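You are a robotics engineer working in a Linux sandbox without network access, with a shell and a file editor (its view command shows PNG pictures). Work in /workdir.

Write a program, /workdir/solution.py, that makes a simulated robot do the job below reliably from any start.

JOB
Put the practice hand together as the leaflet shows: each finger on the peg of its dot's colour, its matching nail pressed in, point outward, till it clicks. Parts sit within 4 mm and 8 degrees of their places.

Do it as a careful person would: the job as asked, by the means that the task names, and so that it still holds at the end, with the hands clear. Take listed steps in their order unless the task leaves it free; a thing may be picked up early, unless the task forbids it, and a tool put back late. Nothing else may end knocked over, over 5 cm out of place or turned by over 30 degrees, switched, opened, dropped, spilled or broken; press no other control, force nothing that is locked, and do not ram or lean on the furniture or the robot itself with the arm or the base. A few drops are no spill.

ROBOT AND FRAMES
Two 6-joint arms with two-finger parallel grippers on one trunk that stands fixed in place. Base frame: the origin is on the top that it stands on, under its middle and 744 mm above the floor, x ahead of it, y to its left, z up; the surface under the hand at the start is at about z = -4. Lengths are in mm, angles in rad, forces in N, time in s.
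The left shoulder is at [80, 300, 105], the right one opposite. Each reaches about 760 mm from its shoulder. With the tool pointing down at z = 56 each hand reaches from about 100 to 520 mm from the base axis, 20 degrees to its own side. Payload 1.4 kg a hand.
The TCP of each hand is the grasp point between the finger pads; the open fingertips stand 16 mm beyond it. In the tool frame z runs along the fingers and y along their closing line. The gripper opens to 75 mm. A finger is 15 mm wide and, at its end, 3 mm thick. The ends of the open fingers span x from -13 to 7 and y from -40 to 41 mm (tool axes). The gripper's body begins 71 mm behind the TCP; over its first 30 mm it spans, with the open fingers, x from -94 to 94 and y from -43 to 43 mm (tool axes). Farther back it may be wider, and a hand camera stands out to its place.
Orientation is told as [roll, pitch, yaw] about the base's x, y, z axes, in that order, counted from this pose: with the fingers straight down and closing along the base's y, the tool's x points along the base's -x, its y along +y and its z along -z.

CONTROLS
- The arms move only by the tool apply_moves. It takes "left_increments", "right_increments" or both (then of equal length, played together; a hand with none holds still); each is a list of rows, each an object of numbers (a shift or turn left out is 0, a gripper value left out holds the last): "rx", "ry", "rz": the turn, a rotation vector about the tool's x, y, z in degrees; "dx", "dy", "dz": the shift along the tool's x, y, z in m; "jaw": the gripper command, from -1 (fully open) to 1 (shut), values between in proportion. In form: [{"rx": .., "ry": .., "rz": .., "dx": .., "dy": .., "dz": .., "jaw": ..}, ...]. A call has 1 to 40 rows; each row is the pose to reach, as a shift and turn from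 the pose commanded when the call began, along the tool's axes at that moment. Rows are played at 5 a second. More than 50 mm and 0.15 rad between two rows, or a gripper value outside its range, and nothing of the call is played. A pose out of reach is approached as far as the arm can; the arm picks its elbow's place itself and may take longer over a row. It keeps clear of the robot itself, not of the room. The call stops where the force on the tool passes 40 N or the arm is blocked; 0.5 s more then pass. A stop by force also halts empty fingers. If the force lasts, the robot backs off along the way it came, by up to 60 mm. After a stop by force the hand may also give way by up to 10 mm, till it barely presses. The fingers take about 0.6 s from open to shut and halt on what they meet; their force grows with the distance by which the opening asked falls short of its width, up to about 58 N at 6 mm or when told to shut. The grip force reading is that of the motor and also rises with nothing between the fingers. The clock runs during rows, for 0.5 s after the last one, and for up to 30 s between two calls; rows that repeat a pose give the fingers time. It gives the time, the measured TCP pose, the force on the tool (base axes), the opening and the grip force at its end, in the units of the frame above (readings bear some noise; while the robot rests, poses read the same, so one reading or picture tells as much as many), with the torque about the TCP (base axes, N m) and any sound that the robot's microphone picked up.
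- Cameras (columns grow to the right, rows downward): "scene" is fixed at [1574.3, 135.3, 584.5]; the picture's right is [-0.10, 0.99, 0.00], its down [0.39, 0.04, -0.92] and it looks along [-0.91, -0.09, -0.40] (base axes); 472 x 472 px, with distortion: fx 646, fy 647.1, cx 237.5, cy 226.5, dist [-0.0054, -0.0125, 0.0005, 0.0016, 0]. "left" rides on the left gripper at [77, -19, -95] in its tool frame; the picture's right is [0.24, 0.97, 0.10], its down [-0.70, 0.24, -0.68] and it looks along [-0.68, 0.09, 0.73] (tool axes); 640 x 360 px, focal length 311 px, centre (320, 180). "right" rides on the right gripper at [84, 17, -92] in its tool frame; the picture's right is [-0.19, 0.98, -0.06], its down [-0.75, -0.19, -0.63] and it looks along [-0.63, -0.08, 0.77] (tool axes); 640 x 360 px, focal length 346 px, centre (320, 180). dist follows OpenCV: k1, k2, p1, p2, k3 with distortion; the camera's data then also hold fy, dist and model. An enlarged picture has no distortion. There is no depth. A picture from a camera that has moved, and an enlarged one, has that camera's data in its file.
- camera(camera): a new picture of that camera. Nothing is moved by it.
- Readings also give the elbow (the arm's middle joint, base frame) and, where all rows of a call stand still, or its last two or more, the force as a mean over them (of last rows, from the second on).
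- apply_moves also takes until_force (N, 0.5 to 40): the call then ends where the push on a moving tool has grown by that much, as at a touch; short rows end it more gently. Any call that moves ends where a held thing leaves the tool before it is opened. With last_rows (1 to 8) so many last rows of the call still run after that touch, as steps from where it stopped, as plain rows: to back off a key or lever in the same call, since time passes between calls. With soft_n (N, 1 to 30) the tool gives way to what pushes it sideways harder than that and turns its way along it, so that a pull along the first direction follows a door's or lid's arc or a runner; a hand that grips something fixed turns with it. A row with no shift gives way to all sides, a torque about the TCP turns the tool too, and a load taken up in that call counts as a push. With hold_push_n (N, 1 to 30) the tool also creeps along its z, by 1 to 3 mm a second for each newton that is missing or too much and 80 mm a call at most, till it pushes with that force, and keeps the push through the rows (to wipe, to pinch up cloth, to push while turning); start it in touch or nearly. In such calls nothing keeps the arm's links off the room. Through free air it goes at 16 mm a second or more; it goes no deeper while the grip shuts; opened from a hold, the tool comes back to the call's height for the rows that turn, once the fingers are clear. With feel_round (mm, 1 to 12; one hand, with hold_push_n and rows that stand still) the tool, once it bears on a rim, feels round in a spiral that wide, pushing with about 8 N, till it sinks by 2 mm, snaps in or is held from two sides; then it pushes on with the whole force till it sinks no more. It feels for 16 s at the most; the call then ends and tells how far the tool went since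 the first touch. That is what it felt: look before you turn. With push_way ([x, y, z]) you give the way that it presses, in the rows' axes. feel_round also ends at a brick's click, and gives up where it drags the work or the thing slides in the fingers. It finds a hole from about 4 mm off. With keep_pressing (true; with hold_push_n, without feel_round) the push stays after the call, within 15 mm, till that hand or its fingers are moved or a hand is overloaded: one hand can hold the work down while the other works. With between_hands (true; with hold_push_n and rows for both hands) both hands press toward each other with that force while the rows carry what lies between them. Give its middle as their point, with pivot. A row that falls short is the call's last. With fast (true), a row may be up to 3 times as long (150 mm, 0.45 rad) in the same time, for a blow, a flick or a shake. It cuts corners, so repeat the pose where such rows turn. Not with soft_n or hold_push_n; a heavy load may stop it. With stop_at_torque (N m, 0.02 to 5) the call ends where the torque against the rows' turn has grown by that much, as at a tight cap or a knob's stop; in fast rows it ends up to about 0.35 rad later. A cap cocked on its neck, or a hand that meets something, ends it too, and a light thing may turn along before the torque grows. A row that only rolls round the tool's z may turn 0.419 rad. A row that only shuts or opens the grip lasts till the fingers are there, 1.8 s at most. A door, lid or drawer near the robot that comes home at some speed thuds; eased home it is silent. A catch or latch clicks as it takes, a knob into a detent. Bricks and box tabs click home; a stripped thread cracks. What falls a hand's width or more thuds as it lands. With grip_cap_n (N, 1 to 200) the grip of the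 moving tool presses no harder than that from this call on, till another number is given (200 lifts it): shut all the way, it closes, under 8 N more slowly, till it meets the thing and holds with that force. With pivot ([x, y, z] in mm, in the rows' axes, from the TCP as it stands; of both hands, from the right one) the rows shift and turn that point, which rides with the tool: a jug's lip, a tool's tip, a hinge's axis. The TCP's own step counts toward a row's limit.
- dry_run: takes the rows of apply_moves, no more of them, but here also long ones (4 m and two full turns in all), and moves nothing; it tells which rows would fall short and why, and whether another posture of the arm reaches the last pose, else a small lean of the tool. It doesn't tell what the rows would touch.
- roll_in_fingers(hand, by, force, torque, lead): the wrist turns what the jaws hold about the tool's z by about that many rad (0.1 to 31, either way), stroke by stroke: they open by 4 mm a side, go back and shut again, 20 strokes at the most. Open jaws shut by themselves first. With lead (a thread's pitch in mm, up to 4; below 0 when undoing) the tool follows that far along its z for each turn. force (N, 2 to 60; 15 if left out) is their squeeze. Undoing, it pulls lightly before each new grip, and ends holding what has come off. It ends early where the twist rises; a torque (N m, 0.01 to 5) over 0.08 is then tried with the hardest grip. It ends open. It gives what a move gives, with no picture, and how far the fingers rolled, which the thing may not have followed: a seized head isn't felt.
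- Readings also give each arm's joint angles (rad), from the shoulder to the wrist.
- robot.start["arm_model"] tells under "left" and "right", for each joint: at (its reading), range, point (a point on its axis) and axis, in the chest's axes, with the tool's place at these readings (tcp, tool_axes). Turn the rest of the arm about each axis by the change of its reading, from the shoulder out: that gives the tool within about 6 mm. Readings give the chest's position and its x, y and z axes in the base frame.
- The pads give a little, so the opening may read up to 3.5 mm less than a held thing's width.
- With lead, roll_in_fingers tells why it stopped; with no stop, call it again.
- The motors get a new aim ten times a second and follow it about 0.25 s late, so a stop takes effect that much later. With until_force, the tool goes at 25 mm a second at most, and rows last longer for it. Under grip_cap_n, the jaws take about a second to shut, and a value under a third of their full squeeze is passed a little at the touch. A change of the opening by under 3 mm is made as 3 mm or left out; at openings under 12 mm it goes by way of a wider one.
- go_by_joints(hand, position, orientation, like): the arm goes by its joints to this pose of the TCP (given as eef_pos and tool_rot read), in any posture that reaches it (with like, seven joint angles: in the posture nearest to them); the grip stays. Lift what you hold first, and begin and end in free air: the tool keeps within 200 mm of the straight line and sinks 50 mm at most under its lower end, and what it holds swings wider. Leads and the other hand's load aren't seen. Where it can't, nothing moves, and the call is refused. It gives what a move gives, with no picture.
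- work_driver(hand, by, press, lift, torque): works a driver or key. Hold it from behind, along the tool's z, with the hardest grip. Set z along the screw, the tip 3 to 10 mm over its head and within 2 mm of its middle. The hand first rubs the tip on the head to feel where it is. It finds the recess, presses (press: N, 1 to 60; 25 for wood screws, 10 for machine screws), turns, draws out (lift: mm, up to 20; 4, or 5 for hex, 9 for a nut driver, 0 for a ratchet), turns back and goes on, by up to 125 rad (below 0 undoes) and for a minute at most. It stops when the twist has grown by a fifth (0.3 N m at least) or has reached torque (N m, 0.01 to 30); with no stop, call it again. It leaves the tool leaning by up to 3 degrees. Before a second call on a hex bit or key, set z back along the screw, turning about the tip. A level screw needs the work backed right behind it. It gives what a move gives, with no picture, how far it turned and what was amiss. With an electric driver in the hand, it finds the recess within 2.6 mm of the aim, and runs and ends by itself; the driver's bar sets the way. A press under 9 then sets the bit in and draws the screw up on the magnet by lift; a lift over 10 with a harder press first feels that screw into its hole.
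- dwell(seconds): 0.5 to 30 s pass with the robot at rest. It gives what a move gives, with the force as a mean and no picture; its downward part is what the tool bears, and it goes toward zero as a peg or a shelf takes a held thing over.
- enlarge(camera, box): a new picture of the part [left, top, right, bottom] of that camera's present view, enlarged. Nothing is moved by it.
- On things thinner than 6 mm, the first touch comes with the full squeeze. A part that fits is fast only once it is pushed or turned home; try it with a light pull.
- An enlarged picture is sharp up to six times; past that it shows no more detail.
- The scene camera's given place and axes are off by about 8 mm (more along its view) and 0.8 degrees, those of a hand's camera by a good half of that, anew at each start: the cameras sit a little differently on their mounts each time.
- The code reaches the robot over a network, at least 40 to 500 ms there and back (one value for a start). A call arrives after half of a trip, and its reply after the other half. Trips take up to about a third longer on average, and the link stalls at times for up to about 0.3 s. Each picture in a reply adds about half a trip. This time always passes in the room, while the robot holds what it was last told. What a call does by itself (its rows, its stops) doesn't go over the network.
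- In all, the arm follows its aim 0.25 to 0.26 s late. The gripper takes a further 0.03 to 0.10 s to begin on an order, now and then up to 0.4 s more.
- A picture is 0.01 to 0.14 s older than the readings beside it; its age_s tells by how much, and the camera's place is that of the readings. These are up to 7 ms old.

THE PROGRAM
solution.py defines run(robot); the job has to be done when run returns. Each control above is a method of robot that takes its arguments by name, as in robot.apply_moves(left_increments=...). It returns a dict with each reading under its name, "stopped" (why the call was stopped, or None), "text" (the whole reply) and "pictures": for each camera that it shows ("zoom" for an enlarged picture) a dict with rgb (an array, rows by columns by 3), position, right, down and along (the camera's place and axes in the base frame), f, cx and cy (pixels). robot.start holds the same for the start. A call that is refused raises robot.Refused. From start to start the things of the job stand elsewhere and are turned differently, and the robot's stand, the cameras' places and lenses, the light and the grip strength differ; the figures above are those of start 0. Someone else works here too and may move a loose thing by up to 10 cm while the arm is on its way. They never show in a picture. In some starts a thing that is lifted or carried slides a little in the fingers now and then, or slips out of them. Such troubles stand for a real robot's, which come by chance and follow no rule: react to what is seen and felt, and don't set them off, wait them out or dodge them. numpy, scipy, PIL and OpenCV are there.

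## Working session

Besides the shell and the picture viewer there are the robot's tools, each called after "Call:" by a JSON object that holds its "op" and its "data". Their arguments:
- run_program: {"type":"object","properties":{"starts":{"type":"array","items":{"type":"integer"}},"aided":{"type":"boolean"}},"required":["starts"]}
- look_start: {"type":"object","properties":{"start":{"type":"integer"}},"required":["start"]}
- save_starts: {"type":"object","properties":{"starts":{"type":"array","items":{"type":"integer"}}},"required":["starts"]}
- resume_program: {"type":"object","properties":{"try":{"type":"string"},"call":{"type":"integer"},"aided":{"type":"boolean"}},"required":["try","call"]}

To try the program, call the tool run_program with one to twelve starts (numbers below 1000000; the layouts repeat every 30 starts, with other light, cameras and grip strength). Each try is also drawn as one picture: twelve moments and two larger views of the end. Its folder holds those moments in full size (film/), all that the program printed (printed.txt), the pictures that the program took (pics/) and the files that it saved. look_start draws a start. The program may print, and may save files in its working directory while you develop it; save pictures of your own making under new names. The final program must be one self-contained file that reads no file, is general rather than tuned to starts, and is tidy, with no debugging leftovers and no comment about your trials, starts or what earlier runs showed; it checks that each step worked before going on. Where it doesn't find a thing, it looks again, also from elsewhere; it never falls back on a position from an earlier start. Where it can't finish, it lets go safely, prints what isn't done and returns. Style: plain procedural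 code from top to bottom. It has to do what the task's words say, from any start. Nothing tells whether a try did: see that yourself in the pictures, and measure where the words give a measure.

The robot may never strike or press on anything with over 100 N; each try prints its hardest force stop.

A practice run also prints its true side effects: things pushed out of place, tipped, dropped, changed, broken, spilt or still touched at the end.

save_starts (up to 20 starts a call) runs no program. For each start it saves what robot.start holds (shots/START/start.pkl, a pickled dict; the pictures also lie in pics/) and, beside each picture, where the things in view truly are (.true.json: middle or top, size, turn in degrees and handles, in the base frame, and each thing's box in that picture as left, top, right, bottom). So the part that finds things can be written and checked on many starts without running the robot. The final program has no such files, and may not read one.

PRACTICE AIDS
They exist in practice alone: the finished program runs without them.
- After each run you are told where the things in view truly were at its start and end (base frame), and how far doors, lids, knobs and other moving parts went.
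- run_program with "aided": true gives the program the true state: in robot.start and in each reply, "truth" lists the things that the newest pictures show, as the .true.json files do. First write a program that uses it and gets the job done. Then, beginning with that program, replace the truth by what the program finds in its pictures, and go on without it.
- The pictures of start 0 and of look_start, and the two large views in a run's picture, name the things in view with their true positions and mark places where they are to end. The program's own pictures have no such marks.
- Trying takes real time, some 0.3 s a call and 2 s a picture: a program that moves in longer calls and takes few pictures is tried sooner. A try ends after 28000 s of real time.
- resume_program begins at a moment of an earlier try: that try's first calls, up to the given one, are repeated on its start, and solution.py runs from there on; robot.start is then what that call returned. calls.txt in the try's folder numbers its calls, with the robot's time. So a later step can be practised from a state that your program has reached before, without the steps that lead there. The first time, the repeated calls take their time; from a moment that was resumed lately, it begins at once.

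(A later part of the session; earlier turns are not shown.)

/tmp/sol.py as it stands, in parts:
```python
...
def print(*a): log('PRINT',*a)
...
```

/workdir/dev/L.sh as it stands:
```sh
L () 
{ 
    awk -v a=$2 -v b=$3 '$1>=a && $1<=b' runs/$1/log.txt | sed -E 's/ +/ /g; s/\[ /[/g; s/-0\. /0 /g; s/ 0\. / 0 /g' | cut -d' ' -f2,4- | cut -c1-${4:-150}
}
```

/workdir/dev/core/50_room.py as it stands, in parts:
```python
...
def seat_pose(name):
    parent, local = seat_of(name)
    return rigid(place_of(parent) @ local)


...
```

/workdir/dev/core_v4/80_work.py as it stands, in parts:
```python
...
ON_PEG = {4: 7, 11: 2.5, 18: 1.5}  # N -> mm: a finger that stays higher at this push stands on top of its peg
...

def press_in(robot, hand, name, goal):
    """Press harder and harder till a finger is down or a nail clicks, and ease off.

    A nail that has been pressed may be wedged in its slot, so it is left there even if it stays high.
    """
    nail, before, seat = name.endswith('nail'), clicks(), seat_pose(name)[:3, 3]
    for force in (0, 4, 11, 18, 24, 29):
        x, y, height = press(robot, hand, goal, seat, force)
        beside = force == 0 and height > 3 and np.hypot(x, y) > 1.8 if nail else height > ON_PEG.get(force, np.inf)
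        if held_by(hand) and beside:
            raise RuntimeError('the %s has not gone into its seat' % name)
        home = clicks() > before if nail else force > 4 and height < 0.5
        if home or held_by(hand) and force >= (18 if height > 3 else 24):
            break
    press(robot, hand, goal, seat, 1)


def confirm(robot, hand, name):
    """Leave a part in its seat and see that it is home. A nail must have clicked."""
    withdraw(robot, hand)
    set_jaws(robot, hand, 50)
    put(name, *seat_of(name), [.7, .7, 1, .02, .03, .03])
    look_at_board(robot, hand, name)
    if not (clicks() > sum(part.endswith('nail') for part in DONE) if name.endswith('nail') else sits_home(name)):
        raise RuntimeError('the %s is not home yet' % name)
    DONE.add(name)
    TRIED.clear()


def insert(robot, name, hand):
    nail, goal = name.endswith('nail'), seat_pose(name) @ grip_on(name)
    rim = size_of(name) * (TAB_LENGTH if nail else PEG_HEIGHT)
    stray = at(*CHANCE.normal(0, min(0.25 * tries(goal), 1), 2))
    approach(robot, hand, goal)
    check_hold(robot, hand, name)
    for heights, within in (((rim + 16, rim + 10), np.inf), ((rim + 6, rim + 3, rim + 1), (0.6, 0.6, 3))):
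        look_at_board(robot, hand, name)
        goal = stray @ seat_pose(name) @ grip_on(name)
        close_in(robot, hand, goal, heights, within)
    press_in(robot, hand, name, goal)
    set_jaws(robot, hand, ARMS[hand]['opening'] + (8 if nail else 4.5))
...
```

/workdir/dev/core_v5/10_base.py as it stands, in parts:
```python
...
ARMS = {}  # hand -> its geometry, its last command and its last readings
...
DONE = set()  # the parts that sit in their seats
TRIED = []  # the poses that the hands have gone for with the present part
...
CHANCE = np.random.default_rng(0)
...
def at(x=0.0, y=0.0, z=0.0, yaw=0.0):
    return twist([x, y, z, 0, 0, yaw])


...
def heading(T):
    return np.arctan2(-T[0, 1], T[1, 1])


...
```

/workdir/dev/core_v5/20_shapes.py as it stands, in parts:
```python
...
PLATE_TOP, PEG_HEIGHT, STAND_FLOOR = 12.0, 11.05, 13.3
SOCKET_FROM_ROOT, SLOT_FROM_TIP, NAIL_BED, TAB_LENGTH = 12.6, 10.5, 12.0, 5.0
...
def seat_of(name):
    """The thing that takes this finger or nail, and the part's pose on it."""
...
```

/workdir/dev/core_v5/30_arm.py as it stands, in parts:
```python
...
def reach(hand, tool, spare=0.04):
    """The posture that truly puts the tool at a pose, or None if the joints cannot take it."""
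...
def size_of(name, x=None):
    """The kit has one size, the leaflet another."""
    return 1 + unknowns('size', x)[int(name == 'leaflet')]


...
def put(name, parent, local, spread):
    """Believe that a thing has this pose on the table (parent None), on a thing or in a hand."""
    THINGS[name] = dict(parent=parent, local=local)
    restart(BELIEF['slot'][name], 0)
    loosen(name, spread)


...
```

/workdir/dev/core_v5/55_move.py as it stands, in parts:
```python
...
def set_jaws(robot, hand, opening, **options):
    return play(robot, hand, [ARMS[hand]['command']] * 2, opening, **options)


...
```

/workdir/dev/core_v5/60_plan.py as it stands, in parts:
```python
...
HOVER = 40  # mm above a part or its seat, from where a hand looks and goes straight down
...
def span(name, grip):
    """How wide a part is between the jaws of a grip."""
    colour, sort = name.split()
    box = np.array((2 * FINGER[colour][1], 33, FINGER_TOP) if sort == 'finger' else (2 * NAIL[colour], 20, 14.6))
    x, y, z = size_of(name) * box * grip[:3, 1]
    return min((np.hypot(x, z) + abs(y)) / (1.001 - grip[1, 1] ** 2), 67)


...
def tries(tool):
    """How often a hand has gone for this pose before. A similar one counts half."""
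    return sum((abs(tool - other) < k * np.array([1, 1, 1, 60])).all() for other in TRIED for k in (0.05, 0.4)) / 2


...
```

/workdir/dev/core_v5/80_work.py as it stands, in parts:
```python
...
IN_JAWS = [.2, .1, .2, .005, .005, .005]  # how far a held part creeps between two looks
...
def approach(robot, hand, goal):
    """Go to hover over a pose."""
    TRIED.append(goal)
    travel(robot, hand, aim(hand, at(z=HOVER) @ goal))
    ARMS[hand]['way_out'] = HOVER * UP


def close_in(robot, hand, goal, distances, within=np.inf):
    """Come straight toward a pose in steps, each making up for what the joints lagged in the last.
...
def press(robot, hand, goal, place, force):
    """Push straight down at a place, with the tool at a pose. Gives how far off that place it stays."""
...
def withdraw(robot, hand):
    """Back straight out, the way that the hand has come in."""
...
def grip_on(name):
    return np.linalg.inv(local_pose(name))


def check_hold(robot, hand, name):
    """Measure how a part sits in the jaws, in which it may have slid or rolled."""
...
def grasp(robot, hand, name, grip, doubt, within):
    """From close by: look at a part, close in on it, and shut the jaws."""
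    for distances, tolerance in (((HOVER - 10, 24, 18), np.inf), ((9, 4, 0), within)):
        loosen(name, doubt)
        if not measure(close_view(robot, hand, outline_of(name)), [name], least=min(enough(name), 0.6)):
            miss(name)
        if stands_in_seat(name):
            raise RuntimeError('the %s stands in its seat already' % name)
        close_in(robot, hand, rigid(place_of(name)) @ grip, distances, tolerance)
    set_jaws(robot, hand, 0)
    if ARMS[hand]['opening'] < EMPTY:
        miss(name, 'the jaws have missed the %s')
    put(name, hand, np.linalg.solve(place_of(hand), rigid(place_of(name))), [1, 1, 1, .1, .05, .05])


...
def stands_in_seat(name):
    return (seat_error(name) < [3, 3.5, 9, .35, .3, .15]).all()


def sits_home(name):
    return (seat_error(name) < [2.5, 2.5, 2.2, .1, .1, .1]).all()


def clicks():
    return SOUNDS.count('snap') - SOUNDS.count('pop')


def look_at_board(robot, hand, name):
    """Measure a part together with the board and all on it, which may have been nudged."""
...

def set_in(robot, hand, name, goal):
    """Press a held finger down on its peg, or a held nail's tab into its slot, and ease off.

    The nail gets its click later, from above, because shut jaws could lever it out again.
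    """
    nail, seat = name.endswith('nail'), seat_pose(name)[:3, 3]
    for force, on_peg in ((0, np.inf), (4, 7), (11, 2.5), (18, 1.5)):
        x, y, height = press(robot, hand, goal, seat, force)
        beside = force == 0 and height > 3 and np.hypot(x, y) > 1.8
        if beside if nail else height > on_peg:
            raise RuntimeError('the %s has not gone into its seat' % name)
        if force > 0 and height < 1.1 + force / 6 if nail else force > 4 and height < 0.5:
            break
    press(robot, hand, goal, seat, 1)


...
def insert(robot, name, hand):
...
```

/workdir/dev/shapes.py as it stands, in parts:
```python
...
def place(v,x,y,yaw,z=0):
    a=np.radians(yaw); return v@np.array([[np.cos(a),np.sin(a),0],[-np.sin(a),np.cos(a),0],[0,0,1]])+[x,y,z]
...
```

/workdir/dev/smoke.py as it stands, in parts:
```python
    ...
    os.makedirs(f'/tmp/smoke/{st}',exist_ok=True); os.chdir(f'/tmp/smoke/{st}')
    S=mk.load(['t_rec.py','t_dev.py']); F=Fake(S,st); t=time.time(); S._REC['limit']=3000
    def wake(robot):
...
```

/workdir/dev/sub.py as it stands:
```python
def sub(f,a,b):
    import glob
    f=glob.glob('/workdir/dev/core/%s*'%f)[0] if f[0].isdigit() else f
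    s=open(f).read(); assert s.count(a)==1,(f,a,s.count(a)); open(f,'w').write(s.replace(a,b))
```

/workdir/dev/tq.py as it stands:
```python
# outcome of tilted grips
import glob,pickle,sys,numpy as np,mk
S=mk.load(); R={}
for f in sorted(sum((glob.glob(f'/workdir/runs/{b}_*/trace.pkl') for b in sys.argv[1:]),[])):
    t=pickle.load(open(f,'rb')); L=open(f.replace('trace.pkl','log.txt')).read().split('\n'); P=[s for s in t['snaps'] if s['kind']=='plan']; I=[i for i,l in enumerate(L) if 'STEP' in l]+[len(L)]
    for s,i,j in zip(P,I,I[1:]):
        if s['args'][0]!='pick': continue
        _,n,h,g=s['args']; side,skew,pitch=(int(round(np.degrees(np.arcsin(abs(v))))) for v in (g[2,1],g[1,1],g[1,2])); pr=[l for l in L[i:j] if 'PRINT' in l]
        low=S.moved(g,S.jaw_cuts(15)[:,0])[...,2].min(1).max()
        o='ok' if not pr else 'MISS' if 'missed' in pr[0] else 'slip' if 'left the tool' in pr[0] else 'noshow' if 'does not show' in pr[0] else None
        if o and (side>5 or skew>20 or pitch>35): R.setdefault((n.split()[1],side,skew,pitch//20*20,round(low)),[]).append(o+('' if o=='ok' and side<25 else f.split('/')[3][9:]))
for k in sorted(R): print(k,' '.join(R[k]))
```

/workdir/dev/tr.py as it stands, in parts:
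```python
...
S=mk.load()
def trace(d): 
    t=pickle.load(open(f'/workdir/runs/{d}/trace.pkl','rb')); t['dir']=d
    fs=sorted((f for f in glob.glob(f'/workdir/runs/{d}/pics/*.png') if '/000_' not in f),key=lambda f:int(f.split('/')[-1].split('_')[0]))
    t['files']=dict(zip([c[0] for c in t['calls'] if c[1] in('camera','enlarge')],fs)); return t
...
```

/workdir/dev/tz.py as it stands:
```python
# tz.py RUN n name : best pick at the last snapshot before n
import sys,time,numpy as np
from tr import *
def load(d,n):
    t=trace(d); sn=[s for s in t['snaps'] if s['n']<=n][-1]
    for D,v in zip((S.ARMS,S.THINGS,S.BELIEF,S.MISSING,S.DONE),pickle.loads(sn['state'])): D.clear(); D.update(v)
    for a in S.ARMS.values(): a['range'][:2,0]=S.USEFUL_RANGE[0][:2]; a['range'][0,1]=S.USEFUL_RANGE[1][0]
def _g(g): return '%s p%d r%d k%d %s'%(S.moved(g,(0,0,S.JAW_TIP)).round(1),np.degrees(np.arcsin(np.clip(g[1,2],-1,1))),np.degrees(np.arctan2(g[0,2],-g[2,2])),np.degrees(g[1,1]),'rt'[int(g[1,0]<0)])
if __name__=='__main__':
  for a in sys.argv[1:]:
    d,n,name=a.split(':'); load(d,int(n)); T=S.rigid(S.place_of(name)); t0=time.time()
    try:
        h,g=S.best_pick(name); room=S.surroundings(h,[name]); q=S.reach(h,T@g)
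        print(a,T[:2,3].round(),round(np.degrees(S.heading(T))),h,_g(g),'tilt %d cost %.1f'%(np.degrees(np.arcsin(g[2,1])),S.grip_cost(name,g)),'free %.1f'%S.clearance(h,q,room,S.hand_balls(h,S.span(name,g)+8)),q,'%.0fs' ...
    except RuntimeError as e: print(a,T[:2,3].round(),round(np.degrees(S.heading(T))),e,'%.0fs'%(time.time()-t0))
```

```bash
cd /workdir; for f in $(grep -l "press.*pop" runs/0{18,19,20,21,22,23,24}_*/log.txt); do echo "== $f"; grep -E " press | lower " $f | grep -B7 "pop" | sed -E "s/ +/ /g; s/ rel.*//" | cut -c1-150; done
```

```text
== runs/022_start87/log.txt
 690 752.3 lower 14.9 +0 [ 0.4 0.1 -0.9] [-0.2 -0. 0.1] lag [ -1. -5. 20. -15. 1. -1.]
 695 755.6 lower 5.9 +0 [ 0.2 -0.2 0.8] [-0. -0.3 0.2] lag [-1. 4. 10. -7. -1. 1.]
 696 757.0 press 0 0.5 [-0.2 0.2 0.5] [-0. -0.3 0.1] F [-0.6, -1.0, 0.7] 13.3
 697 758.4 press 4 -0.0 [-1.1 1.2 -0. ] [-0. -0.4 -0.1] F [-2.9, -1.9, 3.7] 13.3
 698 760.0 press 11 -1.0 [-0.7 0.9 -1. ] [-0.2 -0.2 -0. ] F [-1.5, -1.1, 10.7] 13.3
 699 761.4 press 18 -1.7 [-1.6 1.4 -1.7] [-0.2 -0.3 -0.2] F [0.6, 1.2, 18.7] 13.3
 700 762.6 press 24 -2.6 [-1.4 1.4 -2.6] [-0.3 -0.3 -0.1] F [-3.1, -1.1, 23.5] 13.3 snap
 701 766.6 press 3 0.0 [0.1 0.2 0. ] [-0.1 -0.1 0.2] F [-0.9, -0.9, 3.5] 13.3 pop
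== runs/023_start106/log.txt
 608 635.4 lower 14.9 +0 [-0.1 -0.5 -1.8] [0.3 0.4 0.1] lag [ -0. -9. 11. -10. 4. 2.]
 613 638.6 lower 5.9 +0 [-0. 0.6 0.1] [0.1 0.1 0. ] lag [ -2. -12. 10. -8. -1. 5.]
 614 639.8 press 0 3.0 [0.8 0.3 3.1] [-0.1 -0.4 0.1] F [1.5, 0.6, 2.0] 13.7
 615 641.1 press 4 -0.3 [ 1.1 -0.1 -0.2] [-0. -0.5 0.1] F [-1.5, -0.5, 4.1] 13.7
 616 642.5 press 11 -1.1 [ 1.1 -0.1 -1. ] [ 0.1 -0.5 0.1] F [-0.9, -0.2, 9.4] 13.7
 617 643.7 press 18 -1.9 [ 1.5 -0.5 -1.8] [ 0.2 -0.5 0.1] F [0.6, -0.2, 17.1] 13.7
 618 645.0 press 24 -2.9 [ 1.5 -0.2 -2.8] [ 0.3 -0.6 0.1] F [0.2, 0.9, 23.4] 13.7 snap
 619 648.6 press 1 4.9 [3.2 2.2 5. ] [-0.4 -1.2 0.1] F [0.2, -0.3, 1.6] 13.7 pop
```

```bash
cd /workdir; grep -c "pop" runs/0*/log.txt | grep -v ":0"; grep -h "TEXT.*pop" runs/0*/log.txt | cut -c1-150; . dev/L.sh; L 022_start87 700 730 140; cat dev/t_ins.py | head -30
```

```text
runs/013_start20/log.txt:1
runs/015_start20/log.txt:3
runs/015_start5/log.txt:3
runs/022_start79/log.txt:1
runs/022_start87/log.txt:2
runs/023_start106/log.txt:2
 307  313.1 TEXT ["right joints allow a turn about the tool's z of: [0.873, -3.142]", 'heard: pop'] None
 492  495.0 TEXT ['heard: pop'] None
 431  535.2 TEXT ['heard: pop'] None
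 417  489.6 TEXT ['heard: pop'] None
 701  766.6 TEXT ['heard: pop'] None
 619  648.6 TEXT ['heard: pop'] None
700 TEXT ['heard: snap'] None
700 press 24 -2.6 [-1.4 1.4 -2.6] [-0.3 -0.3 -0.1] F [-3.1, -1.1, 23.5] 13.3 snap rel [1.3 -1.6 -2.7 -0.4 -0.3 0.1]
701 TEXT ['heard: pop'] None
701 press 3 0.0 [0.1 0.2 0 ] [-0.1 -0.1 0.2] F [-0.9, -0.9, 3.5] 13.3 pop rel [-0.1 -0.2 0 -0.1 -0.1 -0.2]
706 measure r ten:78 bob:100 blf:96 yef:100 puf:87 tef:100 cam [-0.1 -0.1 0 ] [-0.3 -0.3 0.8 -0.1 0.4 -3.4]
706 PRINT the teal nail is not home yet
706 STEP push_home teal nail left [0.3 0.25 0.76 0 0.01 0.06]
711 measure l ten:96 bob:99 ref:92 blf:96 yef:96 puf:92 tef:99 cam [-0.1 0.2 0 ] [0.1 0.2 0.4 0.4 0 -0.9]
715 lower 4.2 +0 [0. -0.4 -0.3] [0. 0.1 0 ] lag [2. -12. 17. -15. -6. -2.]
716 press 0 1.2 [0. 0.2 1.2] [-0.1 -0.1 0 ] F [1.9, -2.4, 1.3] 3.4 rel 
717 press 4 -0.1 [0.1 0.3 -0.1] [-0.2 -0.2 -0.1] F [2.3, -0.6, 4.3] 3.4 rel 
718 press 11 -1.9 [-0.8 0.6 -1.9] [0. 0 0.] F [-0.2, 0.9, 9.8] 3.4 rel 
719 press 18 -2.9 [-1.2 1.1 -2.9] [0.2 0.1 0 ] F [2.9, -3.1, 16.7] 3.4 rel 
720 TEXT ['heard: snap'] None
720 press 24 -4.7 [-2.2 1. -4.7] [0.3 0.2 0 ] F [0.7, -0.9, 21.9] 3.4 snap rel 
721 press 3 -0.6 [-0.5 0.9 -0.6] [-0.1 0 0 ] F [0.6, -1.7, 3.0] 3.4 rel 
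725 measure l ten:96 bob:99 ref:88 blf:96 yef:96 puf:95 tef:99 cam [-0.1 0.1 0 ] [-0.1 -0.5 0.3 0.3 0.3 -2.9]
725 SEATED teal nail [-0.1 -0.5 0.3 0.3 0.3 -2.9] 1
725 STEP pick blue nail right [0. -2.5 6.7] p-8 r0 k0 r holder
730 measure r bln:99 cam [-0.1 0 0 ] [0.9 -0.2 0 0 0 0.4]
_lower,_press=lower,press
def err(hand,goal,h=0):
    T=tool_now(hand); return (moved(T,(0,0,14))-moved(goal,(0,0,14))-[0,0,h]).round(1),d6(np.linalg.inv(goal)@T)[3:].round(1)
def lower(robot,hand,goal,heights):
    for h in heights:
        _lower(robot,hand,goal,[h]); a=ARMS[hand]; log('  lower %.1f'%h,*err(hand,goal,h),'lag',((a['command']-a['q'])*1000).round())
def press(robot,hand,goal,place,force):
    r=_press(robot,hand,goal,place,force); log('  press',force,*err(hand,goal),'F',r.get(hand+'_mean force'),r[hand+'_grip_width']); return r
def run(robot):
    robot=_Rec(robot)
    try:
        wake(robot)
        for a in ARMS.values(): a['lag']=np.array([0,4,5,-5.5,0,0])/1000
        survey(robot)
        for name in ('teal finger','blue finger','teal nail','blue nail'):
            if name not in THINGS: look_around(robot,'right',place_of('holder')[:3,3],260,['holder']+PARTS[5:])
            hand,grip,spot=plan(name); log(name,hand,d6(grip@DOWN),spot is None)
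            if spot is None:
                pick(robot,hand,name,grip); insert(robot,hand,name)
        travel(robot,hand,ARMS[hand]['rest'])
    except Exception: log(traceback.format_exc())
    _save()
```

```bash
cd /workdir; . dev/L.sh; L 022_start79 410 422 130;  L 015_start20 487 493 130; L 015_start5 426 432 130;  L 013_start20 302 308 110; python3 - <<'E'
import pickle,numpy as np
np.set_printoptions(precision=2,suppress=True,linewidth=200)
for d,n in (('022_start87',701),('023_start106',619)):
    t=pickle.load(open(f'/workdir/runs/{d}/trace.pkl','rb'))
    for c in t['calls']:
        if n-2<=c[0]<=n: 
            r=c[2]['right_increments']; print(c[0],len(r),np.array([list(x.values()) for x in r[:1]+r[-1:]]).ravel()*([1000]*3+[1]*3+[1000]*3+[1]*3),c[3]['right_wrist_torque'],c[3]['right_gripper_force'],c[3].get('heard'))
E
```

```text
411 lower 6.0 +3 [-0.4 -0.2 -0.8] [0.2 0.2 -0.1] lag [1. -1. 6. -6. -2. -1.]
412 press 0 -0.4 [0.1 0 -0.4] [0.1 0.2 0 ] F [2.3, 2.2, 2.1] 13.9 rel [0. -0.1 -0.4 0.2 0.1 -0.1]
413 press 4 -1.3 [-0.2 0.2 -1.3] [0.1 0.2 0 ] F [2.0, 0.3, 4.6] 13.9 rel [0.2 0.2 -1.3 0.2 0.1 -0.1]
414 press 11 -3.2 [-0.4 0.1 -3.2] [0.1 0.2 0 ] F [1.6, 2.6, 12.6] 13.9 rel [0.1 0.4 -3.2 0.2 0.1 0 ]
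415 press 18 -4.6 [-1.4 0 -4.7] [0.2 0.5 -0.1] F [2.0, 2.5, 18.4] 13.9 rel [0.1 1.4 -4.6 0.5 0.2 0 ]
416 TEXT ['heard: snap'] None
416 press 24 -7.5 [-2.6 -1.1 -7.6] [0.4 0.9 -0.2] F [-1.0, 0.7, 21.6] 13.9 snap rel [-1. 2.8 -7.5 0.9 0.5 0 ]
417 TEXT ['heard: pop'] None
418 press 3 -0.9 [-0.4 0 -0.9] [0.1 0.1 0 ] F [1.7, 1.2, 4.4] 13.9 rel [0. 0.4 -0.9 0.1 0.1 -0.1]
487 lower 5.2 [-0.8 0.3 -1. ] [0.1 0.1 0 ] lag [2. 3. 2. -1. 2. -0.]
488 press 0 1.3 [-0.4 0.4 1.3] [-0.1 0 0 ] F None 11.2 rel [-0.3 -0.5 1.3 0 0.1 0 ]
489 press 4 -0.1 [-0.2 -0.1 -0.1] [-0.1 -0.3 0 ] F None 11.2 rel [0.2 -0.2 -0.1 0.3 0.1 0 ]
490 press 12 -1.6 [-0.1 -0.8 -1.6] [-0.1 -0.3 0 ] F None 11.2 rel [0.8 0.2 -1.6 0.3 0.1 0 ]
491 TEXT ['heard: snap'] None
491 press 19 -3.3 [-0.4 -1. -3.3] [0.3 -0.4 0 ] F None 11.2 snap rel [1.1 0 -3.3 0.4 -0.3 0 ]
492 TEXT ['heard: pop'] None
492 press 3 -0.3 [-0.2 -0.1 -0.3] [0.1 -0.2 0 ] F None 11.2 pop rel [0.2 -0.1 -0.3 0.2 -0.1 0 ]
426 press 12 -0.8 [0 -0.4 -0.8] [0.2 0 0 ] F None 13.0 rel [0.4 0.2 -0.8 0 -0.2 0 ]
427 press 19 -1.7 [-0.6 -0.6 -1.8] [0.3 0 0 ] F None 13.0 rel [0.8 -0.3 -1.8 0 -0.3 0 ]
428 press 25 -3.2 [-1.7 -1.1 -3.2] [0.4 0 0 ] F None 13.0 rel [1.8 -1. -3.2 0 -0.4 0 ]
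429 press 30 -5.3 [-2.4 -1.8 -5.3] [0.8 0.1 0 ] F None 13.0 rel [2.7 -1.4 -5.3 -0.1 -0.8 0.1]
430 TEXT ['heard: snap'] None
430 press 34 -8.3 [-3.8 -2.1 -8.3] [1.3 0.2 -0.1] F None 13.0 snap rel [3.6 -2.5 -8.3 -0.2 -1.3 0.1]
431 TEXT ['heard: pop'] None
431 press 3 0.8 [-0.5 0.5 0.8] [-0.1 0 0 ] F None 13.0 pop rel [-0.3 -0.7 0.8 0 0.1 0 ]
302 TEXT ["right joints allow a turn about the tool's z of: [0.873, -3.142]"] None
302 press 0 [-0.2 1. 1.3] [-0.1 -0.1 -0.1] F None 12.4
303 TEXT ["right joints allow a turn about the tool's z of: [0.873, -3.142]"] None
303 press 4 [0.3 0.3 0.7] [-0.2 -0.2 0.1] F None 12.4
304 TEXT ["right joints allow a turn about the tool's z of: [0.873, -3.142]"] None
304 press 10 [-0.1 0.6 -0.5] [-0.1 -0.3 0 ] F None 12.4
305 TEXT ["right joints allow a turn about the tool's z of: [0.873, -3.142]"] None
305 press 18 [-0.3 0.2 -1.6] [-0.1 -0.6 0.1] F None 12.4
306 TEXT ["right joints allow a turn about the tool's z of: [0.873, -3.316]", 'heard: snap'] None
306 press 27 [-0.8 -1.3 -4.2] [0.3 -0.4 0.2] F None 12.4
307 TEXT ["right joints allow a turn about the tool's z of: [0.873, -3.142]", 'heard: pop'] None
307 press 1 [-0.5 0.2 0.3] [-0.2 -0.3 0.3] F None 12.4
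308 TEXT ["right joints allow a turn about the tool's z of: [0.873, -3.142]", 'heard: snap'] None
699 4 [-0.7   0.93  6.39 -0.7  -0.06 -0.01 -1.93  3.06 19.12 -2.09 -0.19 -0.02] [0.07, 0.05, 0.01] 57.2 None
700 3 [-0.64  1.25  8.21 -0.89 -0.08  0.   -1.19  2.63 16.38 -1.79 -0.17  0.01] [0.08, -0.23, -0.01] 56.9 snap
701 17 [  0.22  -0.51  -3.59   0.39   0.04  -0.01   5.65  -4.94 -57.87   6.26   0.56   0.07] [0.0, -0.04, 0.01] 56.6 pop
617 3 [ 0.06 -0.91  6.41  0.42  0.24 -0.02  0.23 -1.87 12.8   0.84  0.48 -0.05] [-0.02, 0.05, -0.02] 53.9 None
618 3 [ 0.21 -0.77  5.48  0.36  0.21 -0.02  0.5  -1.57 10.94  0.72  0.41 -0.05] [-0.09, 0.08, -0.05] 53.9 snap
619 15 [ -0.15   0.41  -2.99  -0.2   -0.11   0.01   0.34   4.81 -42.24  -2.77  -1.58   0.16] [0.0, 0.02, -0.01] 53.6 pop
```

```bash
cd /workdir; . dev/L.sh; L 024_start117 596 606 130 | grep -v meas;  L 024_start150 960 971 130| grep -v meas; L 024_start132 606 612 130; python3 - <<'E'
import pickle,numpy as np,sys
sys.path.insert(0,'dev')
from tz import *
from tz import _g
for d,ns in (('024_start117',(568,588,610,632)),('024_start150',(730,755,777,797,953,997)),('024_start132',(596,715,747))):
    t=trace(d)
    for s in t['snaps']:
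        if s['kind']=='plan' and s['n'] in ns and s['args'][0]=='push_home':
            for D,v in zip((S.ARMS,S.THINGS,S.BELIEF,S.MISSING,S.DONE),pickle.loads(s['state'])): D.clear(); D.update(v)
            _,n,h,g=s['args']; T=S.seat_pose(n); print(d,s['n'],n,h,_g(g),T[:2,3].round(),round(np.degrees(S.heading(T))),S.reach(h,T@g))
E
```

```text
598 lower 4.3 +1 [0.2 -0.6 -1. ] [0.1 0.1 0.1] lag [2. -7. 20. -13. -7. 1.]
599 press 0 3.1 [0.4 0 3.1] [-0.3 -0.2 0.2] F [2.1, -1.1, 1.7] 3.3 rel 
600 press 4 1.9 [0.2 0.5 1.9] [-0.3 -0.3 0.1] F [-0.5, 0.1, 4.6] 3.3 rel 
601 press 11 -0.2 [-0.3 1.1 -0.2] [-0.1 0.1 0.1] F [-0.8, 0.6, 11.0] 3.3 rel 
602 press 18 -1.9 [-0.7 2.4 -1.9] [-0.1 0.2 0 ] F [1.4, -0.5, 17.6] 3.3 rel 
603 press 24 -5.3 [-2.6 4.1 -5.3] [0.5 0.8 -0.3] F [0.7, -0.6, 23.1] 3.3 rel 
604 press 29 -10.7 [-3.8 5.2 -10.7] [1.3 1.3 -0.6] F [-1.3, 1.6, 25.1] 3.3 rel 
606 press 1 2.8 [-0.5 -0.8 2.8] [-0.3 -0.6 0.2] F [2.9, -1.3, 3.3] 3.3 rel 
962 lower 3.9 +0 [0.2 0.4 1.1] [-0.1 -0.1 0 ] lag [1. -11. 25. -21. -4. 2.]
963 press 0 2.5 [1.4 0.2 2.5] [0.1 0.1 0.1] F [2.2, 2.1, 1.5] 2.7 rel 
964 press 4 0.9 [0.1 0.8 0.9] [0.4 -0.1 0 ] F [4.3, 5.7, 6.4] 2.7 rel 
965 press 11 -2.6 [-0.8 1.1 -2.6] [0. -0.5 0 ] F [1.5, 0.9, 11.8] 2.7 rel 
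966 press 18 -5.5 [-2.5 0.5 -5.5] [-0.5 -0.8 -0.2] F [1.1, 0.0, 17.3] 2.7 rel 
967 press 24 -9.0 [-4.1 -0.2 -9. ] [-0.9 -0.9 -0.5] F [-0.2, -1.1, 21.2] 2.7 rel 
968 press 29 -14.5 [-5.9 0.3 -14.5] [-1.4 -1.5 -0.6] F [-2.4, -2.9, 24.8] 2.7 rel 
971 press 1 2.0 [1.1 -0.7 2. ] [0.3 0.2 0.1] F [-1.2, -2.5, 0.9] 2.7 rel 
606 press 4 0.6 [1.7 1.6 0.6] [0.4 -0.7 0 ] F [-1.2, -0.2, 4.7] 3.1 rel 
607 press 11 -1.0 [2.4 2.6 -1. ] [0.2 -0.9 0 ] F [-0.7, -0.5, 11.4] 3.1 rel 
608 press 18 -2.2 [2.8 3.2 -2.2] [0.2 -1. 0 ] F [-1.1, -1.7, 16.9] 3.1 rel 
609 press 24 -3.3 [3.1 3.3 -3.3] [0.2 -1.1 0 ] F [-0.7, -0.4, 22.2] 3.1 rel 
610 press 29 -4.1 [3.3 3.6 -4.1] [0.2 -1.2 0.1] F [-0.8, -0.6, 26.8] 3.1 rel 
611 press 1 1.5 [1.6 0 1.5] [0.2 -0.3 0 ] F [1.1, 2.8, 4.2] 3.1 rel 
024_start117 568 blue nail right [ 0.  -2.5  7. ] p-16 r0 k0 r [422. -59.] 170 [0.58 0.62 1.11 1.24 0.18 0.83]
024_start117 588 blue nail left [ 0.  -2.6  7.4] p24 r0 k0 t [421. -58.] 170 [-0.73  0.85  0.73  1.33 -0.36 -1.02]
024_start117 610 blue nail left [ 0.  -2.4  6.8] p16 r0 k0 r [422. -57.] 170 [-0.61  0.78  0.93  1.32 -0.27  1.98]
024_start117 632 blue nail right [ 0.  -2.5  6.7] p-8 r0 k0 r [423. -58.] 170 [0.62 0.75 0.89 1.44 0.09 0.8 ]
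024_start150 730 yellow nail right [ 0.4 -2.7  4.9] p-8 r10 k0 t [467.  58.] 48 [ 0.85  0.96  0.55  1.39 -0.13  1.52]
024_start150 755 yellow nail left [ 0.  -2.4  6.8] p-16 r0 k0 r [468.  59.] 48 [-0.51  0.76  0.87  1.24 -0.08 -0.21]
024_start150 777 yellow nail left [ 0.  -2.2  7.2] p-24 r0 k0 r [467.  58.] 48 [-0.51  0.6   1.16  0.97 -0.09 -0.21]
024_start150 797 yellow nail right [ 0.4 -2.7  4.9] p-8 r10 k0 t [467.  58.] 48 [ 0.85  0.97  0.54  1.39 -0.13  1.52]
024_start150 953 yellow nail right [ 0.3 -2.9  5.2] p-16 r10 k0 t [469.  61.] 52 [ 0.9   0.98  0.56  1.37 -0.27  1.54]
024_start150 997 yellow nail right [ 0.4 -2.7  4.9] p-8 r10 k0 t [469.  61.] 52 [ 0.85  0.97  0.54  1.38 -0.12  1.59]
024_start132 596 purple nail right [ 0.  -2.4  7.1] p16 r0 k0 r [ 317. -183.] 160 [ 0.64  0.39  1.52  1.38 -0.12  0.58]
024_start132 715 red nail right [ 0.  -2.6  7.1] p-16 r0 k0 t [ 174. -245.] -125 [ 0.02 -0.24  2.21  1.33  0.18 -0.59]
024_start132 747 red nail right [ 0.4 -2.8  5.2] p-8 r10 k0 r [ 174. -245.] -125 [ 0.76 -0.44  2.25  1.46  0.13  1.79]
```

```bash
cd /workdir/dev; python3 - <<'E'
from sub import sub
s=open('core/80_work.py').read()
a=s.index('def set_in')
s=s[:a]+'''def press_in(robot, hand, name, goal):
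    """Press a held part harder and harder till it is down or, if it is a nail, till it clicks. Then ease off.

    A nail that has been pressed may be wedged in its slot, so it is left there even if it stays high.
    """
    nail, before, seat = name.endswith('nail'), clicks(), seat_pose(name)[:3, 3]
    for force in (0, 4, 11, 18, 24, 29, 34):
        x, y, height = press(robot, hand, goal, seat, force)
        beside = force == 0 and height > 3 and np.hypot(x, y) > 1.8 if nail else height > ON_PEG.get(force, np.inf)
        if beside:
            raise RuntimeError('the %s has not gone into its seat' % name)
        home = clicks() > before if nail else force > 4 and height < 0.5
        if home or force >= 18 and height > 3:
            break
    if press(robot, hand, goal, seat, 2)[2] > max(height, 0) + 3 and clicks() == before:
        raise RuntimeError('the %s has come out of its seat' % name)


def leave_in_seat(robot, hand, name):
    """Let go of a part and see that it is home. A nail must have clicked."""
    nail = name.endswith('nail')
    set_jaws(robot, hand, ARMS[hand]['opening'] + (8 if nail else 4.5))
    put(name, *seat_of(name), [.7, .7, 1, .02, .03, .03])
    withdraw(robot, hand)
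    set_jaws(robot, hand, 50)
    look_at_board(robot, hand, name)
    if not (clicks() > sum(part.endswith('nail') for part in DONE) if nail else sits_home(name)):
        raise RuntimeError('the %s is not home yet' % name)
    DONE.add(name)
    TRIED.clear()


def insert(robot, name, hand):
    goal = seat_pose(name) @ grip_on(name)
    rim = size_of(name) * (TAB_LENGTH if name.endswith('nail') else PEG_HEIGHT)
    stray = at(*CHANCE.normal(0, min(0.25 * tries(goal), 1), 2))
    approach(robot, hand, goal)
    check_hold(robot, hand, name)
    for heights, within in (((rim + 16, rim + 10), np.inf), ((rim + 6, rim + 3, rim + 1), (0.6, 0.6, 3))):
        look_at_board(robot, hand, name)
        goal = stray @ seat_pose(name) @ grip_on(name)
        close_in(robot, hand, goal, heights, within)
    press_in(robot, hand, name, goal)
    leave_in_seat(robot, hand, name)


def push_home(robot, name, hand, grip):
    """Take a fresh hold of a part that stands in its seat but is not home, and press it in."""
    set_jaws(robot, hand, 50)
    approach(robot, hand, seat_pose(name) @ grip)
    look_at_board(robot, hand, name)
    set_jaws(robot, hand, span(name, grip) + (8 if name.endswith('nail') else 4))
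    grasp(robot, hand, name, grip, IN_JAWS, (0.8, 0.8, 0.6))
    press_in(robot, hand, name, seat_pose(name) @ grip_on(name))
    leave_in_seat(robot, hand, name)
'''
open('core/80_work.py','w').write(s)
sub('80',"""    for distances, tolerance in (((HOVER - 10""","""    seated = stands_in_seat(name)
    for distances, tolerance in (((HOVER - 10""")
sub('80',"        if stands_in_seat(name):\n","        if stands_in_seat(name) and not seated:\n")
s=open('t_dev.py').read().replace('confirm','leave_in_seat'); open('t_dev.py','w').write(s)
E
cd ..; . dev/L.sh; N=40 W=100 bash dev/sum.sh 024_start120 024_start150 024_start130 | grep -v "NOT\|not home" | tail -n +12; grep -h -A12 "STEP pick purple finger" runs/024_start{120,150,123}/log.txt | grep -E "STEP pick|PRINT|lower 0.0|choose" | sed -E "s/ +/ /g; s/ lag.*//"
```

```text
 545 592.9 PRINT no hand can take the red finger
 559 611.3 PRINT no hand can take the red finger
 570 621.2 PRINT no hand can take the red finger
 603 650.5 PRINT no hand can take the red finger
 625 671.8 PRINT no hand can take the red finger
 636 683.2 PRINT no hand can take the red finger
 648 702.5 PRINT no hand can take the red finger
 808 881.1 PRINT the teal nail has not gone into its seat
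== 024_start150  tf:R?R_Li bf:Ri yf:R_Lii pf:R?R?R_Li rf:R_Li? tn:Rivv bn:Riv yn:R_Livvvvvvvvvvvvvv pn:R_Livv rn:R_Livv :I
 122 133.4 PRINT the teal finger is not where it was
 305 352.1 PRINT the yellow finger has not gone into its seat
 333 390.0 PRINT the purple finger is not where it was
 359 420.5 PRINT the jaws have missed the purple finger
 777 973.3 PRINT a place is out of the right arm's reach
== 024_start130  tf:Ri bf:Ri yf:R_Li pf:L_Ri rf:Ri? tn:R_Riv bn:R_Riv?v???????????R?v yn:R_Liv pn:R_Riv?Rv?v rn:R_Ri?R??L??R?L_Riv :I
 567 614.8 PRINT the blue nail is not where it was
 586 643.9 PRINT the blue finger is not where it was
 730 823.0 PRINT the blue nail is not where it was
 946 1097.3 PRINT the purple nail is not where it was
 962 1116.0 PRINT the purple nail stands in its seat already
 983 1150.7 PRINT the purple nail is not where it was
 404 429.7 STEP pick purple finger right [ -2.7 -18.9 12.4] p-26 r42 k39 r None
 422 453.6 lower 0.0 +4 [ 0.7 -0.3 1.9] [-0. -0.3 0.1]
 423 455.1 PRINT the jaws have missed the purple finger
 436 463.4 STEP pick purple finger right [ 0.3 -15.3 8.3] p-49 r10 k0 r None
 440 476.4 PRINT the purple finger is not where it was
 452 482.5 STEP pick purple finger right [ 0.2 -21.3 9.1] p-45 r25 k14 r None
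 465 502.2 lower 0.0 +1 [ 0.3 -0.4 0.1] [-0.1 -0.4 -0.1]
 469 505.3 choose purple finger True [ -0. -22. 10.3] p-51 r1 k0 r
 477 518.5 PRINT the right arm stopped: out of reach
 478 519.6 PRINT the right arm stopped: out of reach
 491 532.7 STEP pick purple finger left [ 0. -13.3 4. ] p0 r0 k0 r None
 505 551.6 lower 0.0 +0 [-0.9 0.3 0.2] [-0. -0. 0.1]
 327 375.6 STEP pick purple finger right [ -2.3 -19.2 12.2] p-23 r39 k39 r None
 333 390.0 PRINT the purple finger is not where it was
 345 397.6 STEP pick purple finger right [ -2.3 -11.6 12.4] p-26 r42 k39 r None
 358 419.0 lower 0.0 +0 [ 0. -0.5 0.7] [-0.4 -0.1 -0. ]
 359 420.5 PRINT the jaws have missed the purple finger
 372 428.2 STEP pick purple finger right [ -0.8 -19.8 10.5] p-39 r38 k28 r None
 384 447.5 lower 0.0 +0 [-0. 0.9 -0.4] [-0.2 -0.1 -0.1]
 388 451.1 choose purple finger True [ -0.7 -21.7 15.3] p-52 r4 k0 r
 399 466.2 STEP pick purple finger left [ 0. -13.2 3.9] p0 r0 k0 r None
 415 486.8 lower 0.0 +3 [ 0.3 -0.4 -0.5] [-0.1 -0.2 -0.1]
 299 372.4 STEP pick purple finger right [ 1.4 -14.3 12. ] p21 r-36 k-39 t None
 314 391.4 lower 0.0 +3 [ 0.8 -0.5 0.5] [-0.1 0. 0.3]
 315 393.0 PRINT the jaws have missed the purple finger
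 340 412.0 STEP pick purple finger right [ 2.5 -15.3 12.6] p27 r-44 k-39 t None
 354 437.1 lower 0.0 +1 [ 0.5 -0.6 -1.1] [0.1 0. 0.1]
 358 440.6 choose purple finger True [ 1. -19.7 13.4] p50 r-3 k-1 t
 361 447.7 choose purple finger True [ 0.7 -21.5 13.6] p49 r-2 k-1 t
 369 458.1 STEP pick purple finger left [ 0. -13.4 4. ] p0 r0 k0 t None
 382 477.6 lower 0.0 +0 [-0.1 -0.1 0.1] [-0.1 0. -0. ]
```

```bash
cd /workdir/dev; python3 tq.py 019 020 021 022 023 024 | grep finger | sed 's/_start/:/g' | sort -t, -k5 -n | cut -c11-120
```

```text
 0, 0, 40, 3) ok ok ok ok ok
 10, 0, 0, 6) ok
 21, 14, 40, 6) MISS30 MISS30
 10, 0, 0, 7) noshow33 ok ok
 10, 15, 20, 7) ok
 10, 15, 40, 7) ok ok ok
 10, 0, 0, 8) ok
 10, 29, 20, 8) ok ok
 10, 44, 20, 10) MISS120 MISS123 ok MISS150
 10, 44, 0, 12) MISS83 MISS83
 10, 44, 20, 12) MISS63
 21, 0, 20, 12) ok
 21, 14, 40, 13) MISS90 MISS90 MISS90 MISS90
 21, 14, 40, 14) ok
 90, 0, 0, 18) ok106
 90, 0, 0, 19) ok70
```

```bash
cd /workdir/dev; python3 - <<'E'
from sub import sub
sub('60',"""    finger, tilt = name.endswith('finger'), np.arcsin(abs(grip[::2, 1]).min())
    askew = tilt + 5 * finger * max(tilt - 0.2, 0) + 1.2 * abs(grip[1, 1])
""","""    finger, tilt, skew = name.endswith('finger'), abs(grip[::2, 1]).min(), abs(grip[1, 1])
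    askew = tilt + 1.2 * skew + 6 * finger * max(tilt - 0.2, skew - 0.5, 0)
""")
E
cd ..; grep -E "red finger|ref:" runs/024_start120/log.txt | sed -E "s/ +/ /g; s/array//" | cut -c1-120 | awk '$1<720' | head -44; python3 - <<'E'
import pickle
t=pickle.load(open('/workdir/runs/024_start120/trace.pkl','rb')); p=None
for c in t['calls']:
    for x in c[3].get('truth') or []:
        if x['name']=='practice thumb' and (k:=(tuple(round(v) for v in x['centre']),round(x['yaw'])))!=p and c[0]<730: print(c[0],k); p=k
E
```

```text
 19 14.9 find l red finger False ref:18 
 30 24.2 find l red finger False ref:23 
 89 75.6 find r red finger True ref:79 (None, ([1779., -701., -0., -0., -0., -107.]))
 545 592.9 PRINT no hand can take the red finger
 545 592.9 STEP look_for red finger 0
 559 611.3 find r red finger True ref:48 (None, ([ 2973., -1989., 11., -101., -41., -101.]))
 559 611.3 PRINT no hand can take the red finger
 559 611.3 STEP look_for red finger 0
 570 621.2 find r red finger True ref:25 (None, ([ 3092., -2037., 20., -161., -80., 0.]))
 570 621.2 PRINT no hand can take the red finger
 570 621.2 STEP look_for red finger 0
 581 632.1 STEP look_for red finger 1
 592 639.1 find r red finger False ref:19 
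 592 639.1 STEP look_for red finger 2
 603 650.5 find r red finger True ref:24 (None, ([ 3158., -2128., 20., -162., -79., -0.]))
 603 650.5 PRINT no hand can take the red finger
 603 650.5 STEP look_for red finger 0
 614 663.4 find r red finger False ref:74 
 614 663.4 STEP look_for red finger 1
 625 671.8 find r red finger True ref:59 (None, ([ 3051., -2005., 20., -161., -81., 0.]))
 625 671.8 PRINT no hand can take the red finger
 625 671.8 STEP look_for red finger 0
 636 683.2 find r red finger True ref:12 (None, ([ 3132., -2132., 20., -162., -78., -0.]))
 636 683.2 PRINT no hand can take the red finger
 636 683.2 STEP look_for red finger 0
 647 694.2 find r red finger True ref:45 (None, ([ 3273., -2160., 20., -161., -81., 0.]))
 648 702.5 PRINT no hand can take the red finger
 648 702.5 STEP look_for red finger 0
 660 713.6 find r red finger False ref:22 
 660 713.6 STEP look_for red finger 1
 671 726.8 find r red finger False ref:10 
 671 726.8 STEP look_for red finger 2
 683 743.0 find r red finger False ref:35 
 683 743.0 STEP look_for red finger 3
 694 752.9 find r red finger False ref:35 
 694 752.9 STEP look_for red finger 4
 705 762.4 find r red finger True ref:55 (None, ([579., -95., -0., 0., 0., 117.]))
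 705 762.4 STEP pick red finger right [ 0. -16.1 5.4] p-32 r0 k0 r None
 709 771.4 measure r ref:96 cam [ 0.1 0.4 -0.1] [ 0.4 1.1 -0.1 0. -0. 0. ]
 714 774.7 measure r ref:87 cam [ 0. 0.3 -0.1] [ 0.3 -0.4 -0.1 0. -0. -0.1]
1 ((602, -81, 5), 118)
719 ((602, -80, 5), 117)
720 ((601, -81, 37), 117)
723 ((270, 221, 39), 163)
726 ((271, 221, 14), 162)
727 ((271, 222, 11), 162)
728 ((271, 223, 7), 162)
729 ((271, 223, 5), 162)
```

```bash
cd /workdir/dev; python3 - <<'E'
from sub import sub
sub('45',"""    places = sorted((place for place in places if place[0] > least), key=lambda place: -place[0])
""","""    places = [place for place in places if place[0] > least and np.linalg.norm(place[2][:3, 3]) < 950]
    places.sort(key=lambda place: -place[0])
""")
E
cat > tt.py <<'E'
# tt.py RUN from to "truth name": where it truly was
import pickle,sys
d,a,b,n=sys.argv[1:]; t=pickle.load(open(f'/workdir/runs/{d}/trace.pkl','rb')); p=None; o=[]
for c in t['calls']:
    for x in c[3].get('truth') or []:
        if x['name']==n and (k:=(*(round(v) for v in x['centre']),round(x['yaw'])))!=p and int(a)<=c[0]<=int(b): o.append('%d:%d,%d,%d/%d'%(c[0],*k)); p=k
print(' '.join(o))
E
cd ..; S() { awk -v a=$2 -v b=$3 '$1>=a && $1<=b' runs/$1/log.txt | grep -E "STEP|PRINT|choose|press|True|lower 0.0|NOT .* nail" | sed -E "s/ +/ /g; s/ (lag|F|cam) \[.*//; s/array//; s/^ ?([0-9]+) [0-9.]+/\1/" | cut -c1-130; }; declare -f S >> dev/L.sh; S 024_start130 1040 1215; python3 dev/tt.py 024_start130 1060 1215 "red false nail"
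```

```text
1043 press 1 -0.1 [ 0.3 -0.8 -0.1] [ 0.1 -0.1 -0.1]
1047 STEP pick red nail right [ 0. -2.6 6.3] p0 r0 k0 r None
1060 lower 0.0 +0 [ 0.2 -0.1 -0.6] [-0.1 0. -0.1]
1064 STEP insert red nail right [ 0.2 -3.1 5.6] p0 r2 k0 r
1081 press 0 3.9 [0.7 0.4 3.9] [ 0.2 -0.2 0.1]
1082 press 4 3.0 [0.3 0.4 3. ] [ 0.3 -0.4 -0. ]
1083 press 11 2.0 [0.4 0.6 2. ] [-0. -0.4 0.2]
1084 press 1 3.3 [0.6 0.2 3.3] [ 0.2 -0.2 0.2]
1089 measure r ren:29 tef:99 blf:100 ref:99 yef:100 bob:99 ten:95 bln:95 yen:84 NOT red nail
1089 PRINT the red nail is not where it was
1089 STEP look_for red nail 0
1101 find r red nail True ren:27 ('board', ([ 342., -21., 15., 15., 50., -162.]))
1101 STEP pick red nail right [ 0. -2.5 7. ] p8 r0 k0 r board
1105 measure r ren:8 NOT red nail
1105 PRINT the red nail is not where it was
1106 STEP look_for red nail 0
1119 STEP look_for red nail 1
1131 find r red nail True ren:28 ('board', ([ 344., -24., 14., 23., -21., -161.]))
1131 STEP pick red nail left [ 0. -2.5 7.1] p8 r0 k0 t board
1147 lower 0.0 +3 [-0.4 -0.9 -0.1] [0.2 0. 0.1]
1149 PRINT the left arm stopped: stopped in row 3 (left hand): the held thing left the tool; the commanded pose is now the measure
1151 STEP look_for red nail 0
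1165 STEP look_for red nail 1
1179 find l red nail True ren:38 ('board', ([ 346., -19., 15., -6., 32., -137.]))
1179 STEP pick red nail right [ 0. -15.8 6.5] p8 r0 k0 r board
1184 measure r ren:8 NOT red nail
1184 PRINT the red nail is not where it was
1185 STEP look_for red nail 0
1197 find r red nail True ren:14 ('board', ([ 345., -23., 20., 9., -68., -151.]))
1197 STEP pick red nail left [ 0. -2.6 7. ] p-8 r0 k0 t board
1211 lower 0.0 +0 [-0.5 -0.2 -0.2] [-0. -0.1 0.1]
1215 STEP set_down red nail left [ 0.1 -2.6 6.5] p-10 r2 k0 t [267. 33. 1. 10. 15. 112.]
1060:210,11,-1/-97 1061:209,11,-1/-96 1062:209,10,33/-96 1065:342,-16,62/-170 1070:343,-18,41/-170 1071:341,-20,34/-171 1074:342,-19,30/-171 1075:341,-20,26/-171 1076:341,-20,25/-171 1078:342,-19,25/-171 1079:342,-20,28/-171 1081:343,-19,25/-171 1082:342,-19,24/-171 1083:343,-19,24/-171 1085:342,-18,21/-171 1148:343,-18,21/-172 1149:348,-15,20/-164 1212:346,-15,20/-159 1213:345,-13,53/-159
```

```bash
cd /workdir/dev; cat tv.py; python3 tt.py 024_start130 1060 1305 "practice thumb"; grep -E "^ ?(1063|1067|1069|1073) " ../runs/024_start130/log.txt | cut -c1-170; python3 tv.py 024_start130:1073 024_start130:1089 024_start130:1105
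```

```text
# overlays after the fit: tv.py RUN:n ...
import sys,os
from tr import *
if os.path.exists('/workdir/pics/m.png'): os.remove('/workdir/pics/m.png')
ims=[]
for a in sys.argv[1:]:
    d,n=a.split(':'); t=trace(d); sn=snap(t,int(n)); v=restore(t,sn); names=sn['args'][0]
    x,cov,sh=S.fit(v,names,min(max(S.doubt_of(v,k) for k in names),25)); S.BELIEF['x']=x; print(a,{k:round(float(s),2) for k,s in sh.items()})
    ims.append(viz.overlay(S,v,names,1))
mont(ims,'/workdir/pics/m.png',2 if len(ims)<5 else 3,1 if len(ims)<5 else .8)
1060:347,-47,18/-171 1078:347,-47,18/-170 1079:347,-48,20/-170 1081:347,-47,18/-171 1148:348,-48,18/-172 1149:349,-49,18/-172
1067 1268.8   measure r ren:98  cam [ 0.  0. -0.] [ 0.   0.1  0.1 -0.1 -0.1  0. ]
1069 1268.8   measure r ren:98 tef:99 blf:100 ref:99 yef:99 bob:99 ten:80 bln:100 yen:62  cam [ 0.2  0.2 -0. ] [-0.   0.1  0.  -0.   0.   0.1]
1073 1272.6   measure r ren:94 tef:99 blf:100 ref:97 yef:100 bob:99 ten:86 bln:100 yen:80  cam [-0. -0.  0.] [ 0.   0.   0.1  0.1 -0.   0. ]
024_start130:1073 {'red nail': 0.94, 'teal finger': 1.0, 'blue finger': 1.0, 'red finger': 0.97, 'yellow finger': 1.0, 'board': 0.99, 'teal nail': 0.87, 'blue nail': 1.0, 'yellow nail': 0.8}
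024_start130:1089 {'red nail': 0.3, 'teal finger': 1.0, 'blue finger': 1.0, 'red finger': 0.99, 'yellow finger': 1.0, 'board': 1.0, 'teal nail': 0.9, 'blue nail': 0.95, 'yellow nail': 0.84}
024_start130:1105 {'red nail': 0.08}
```

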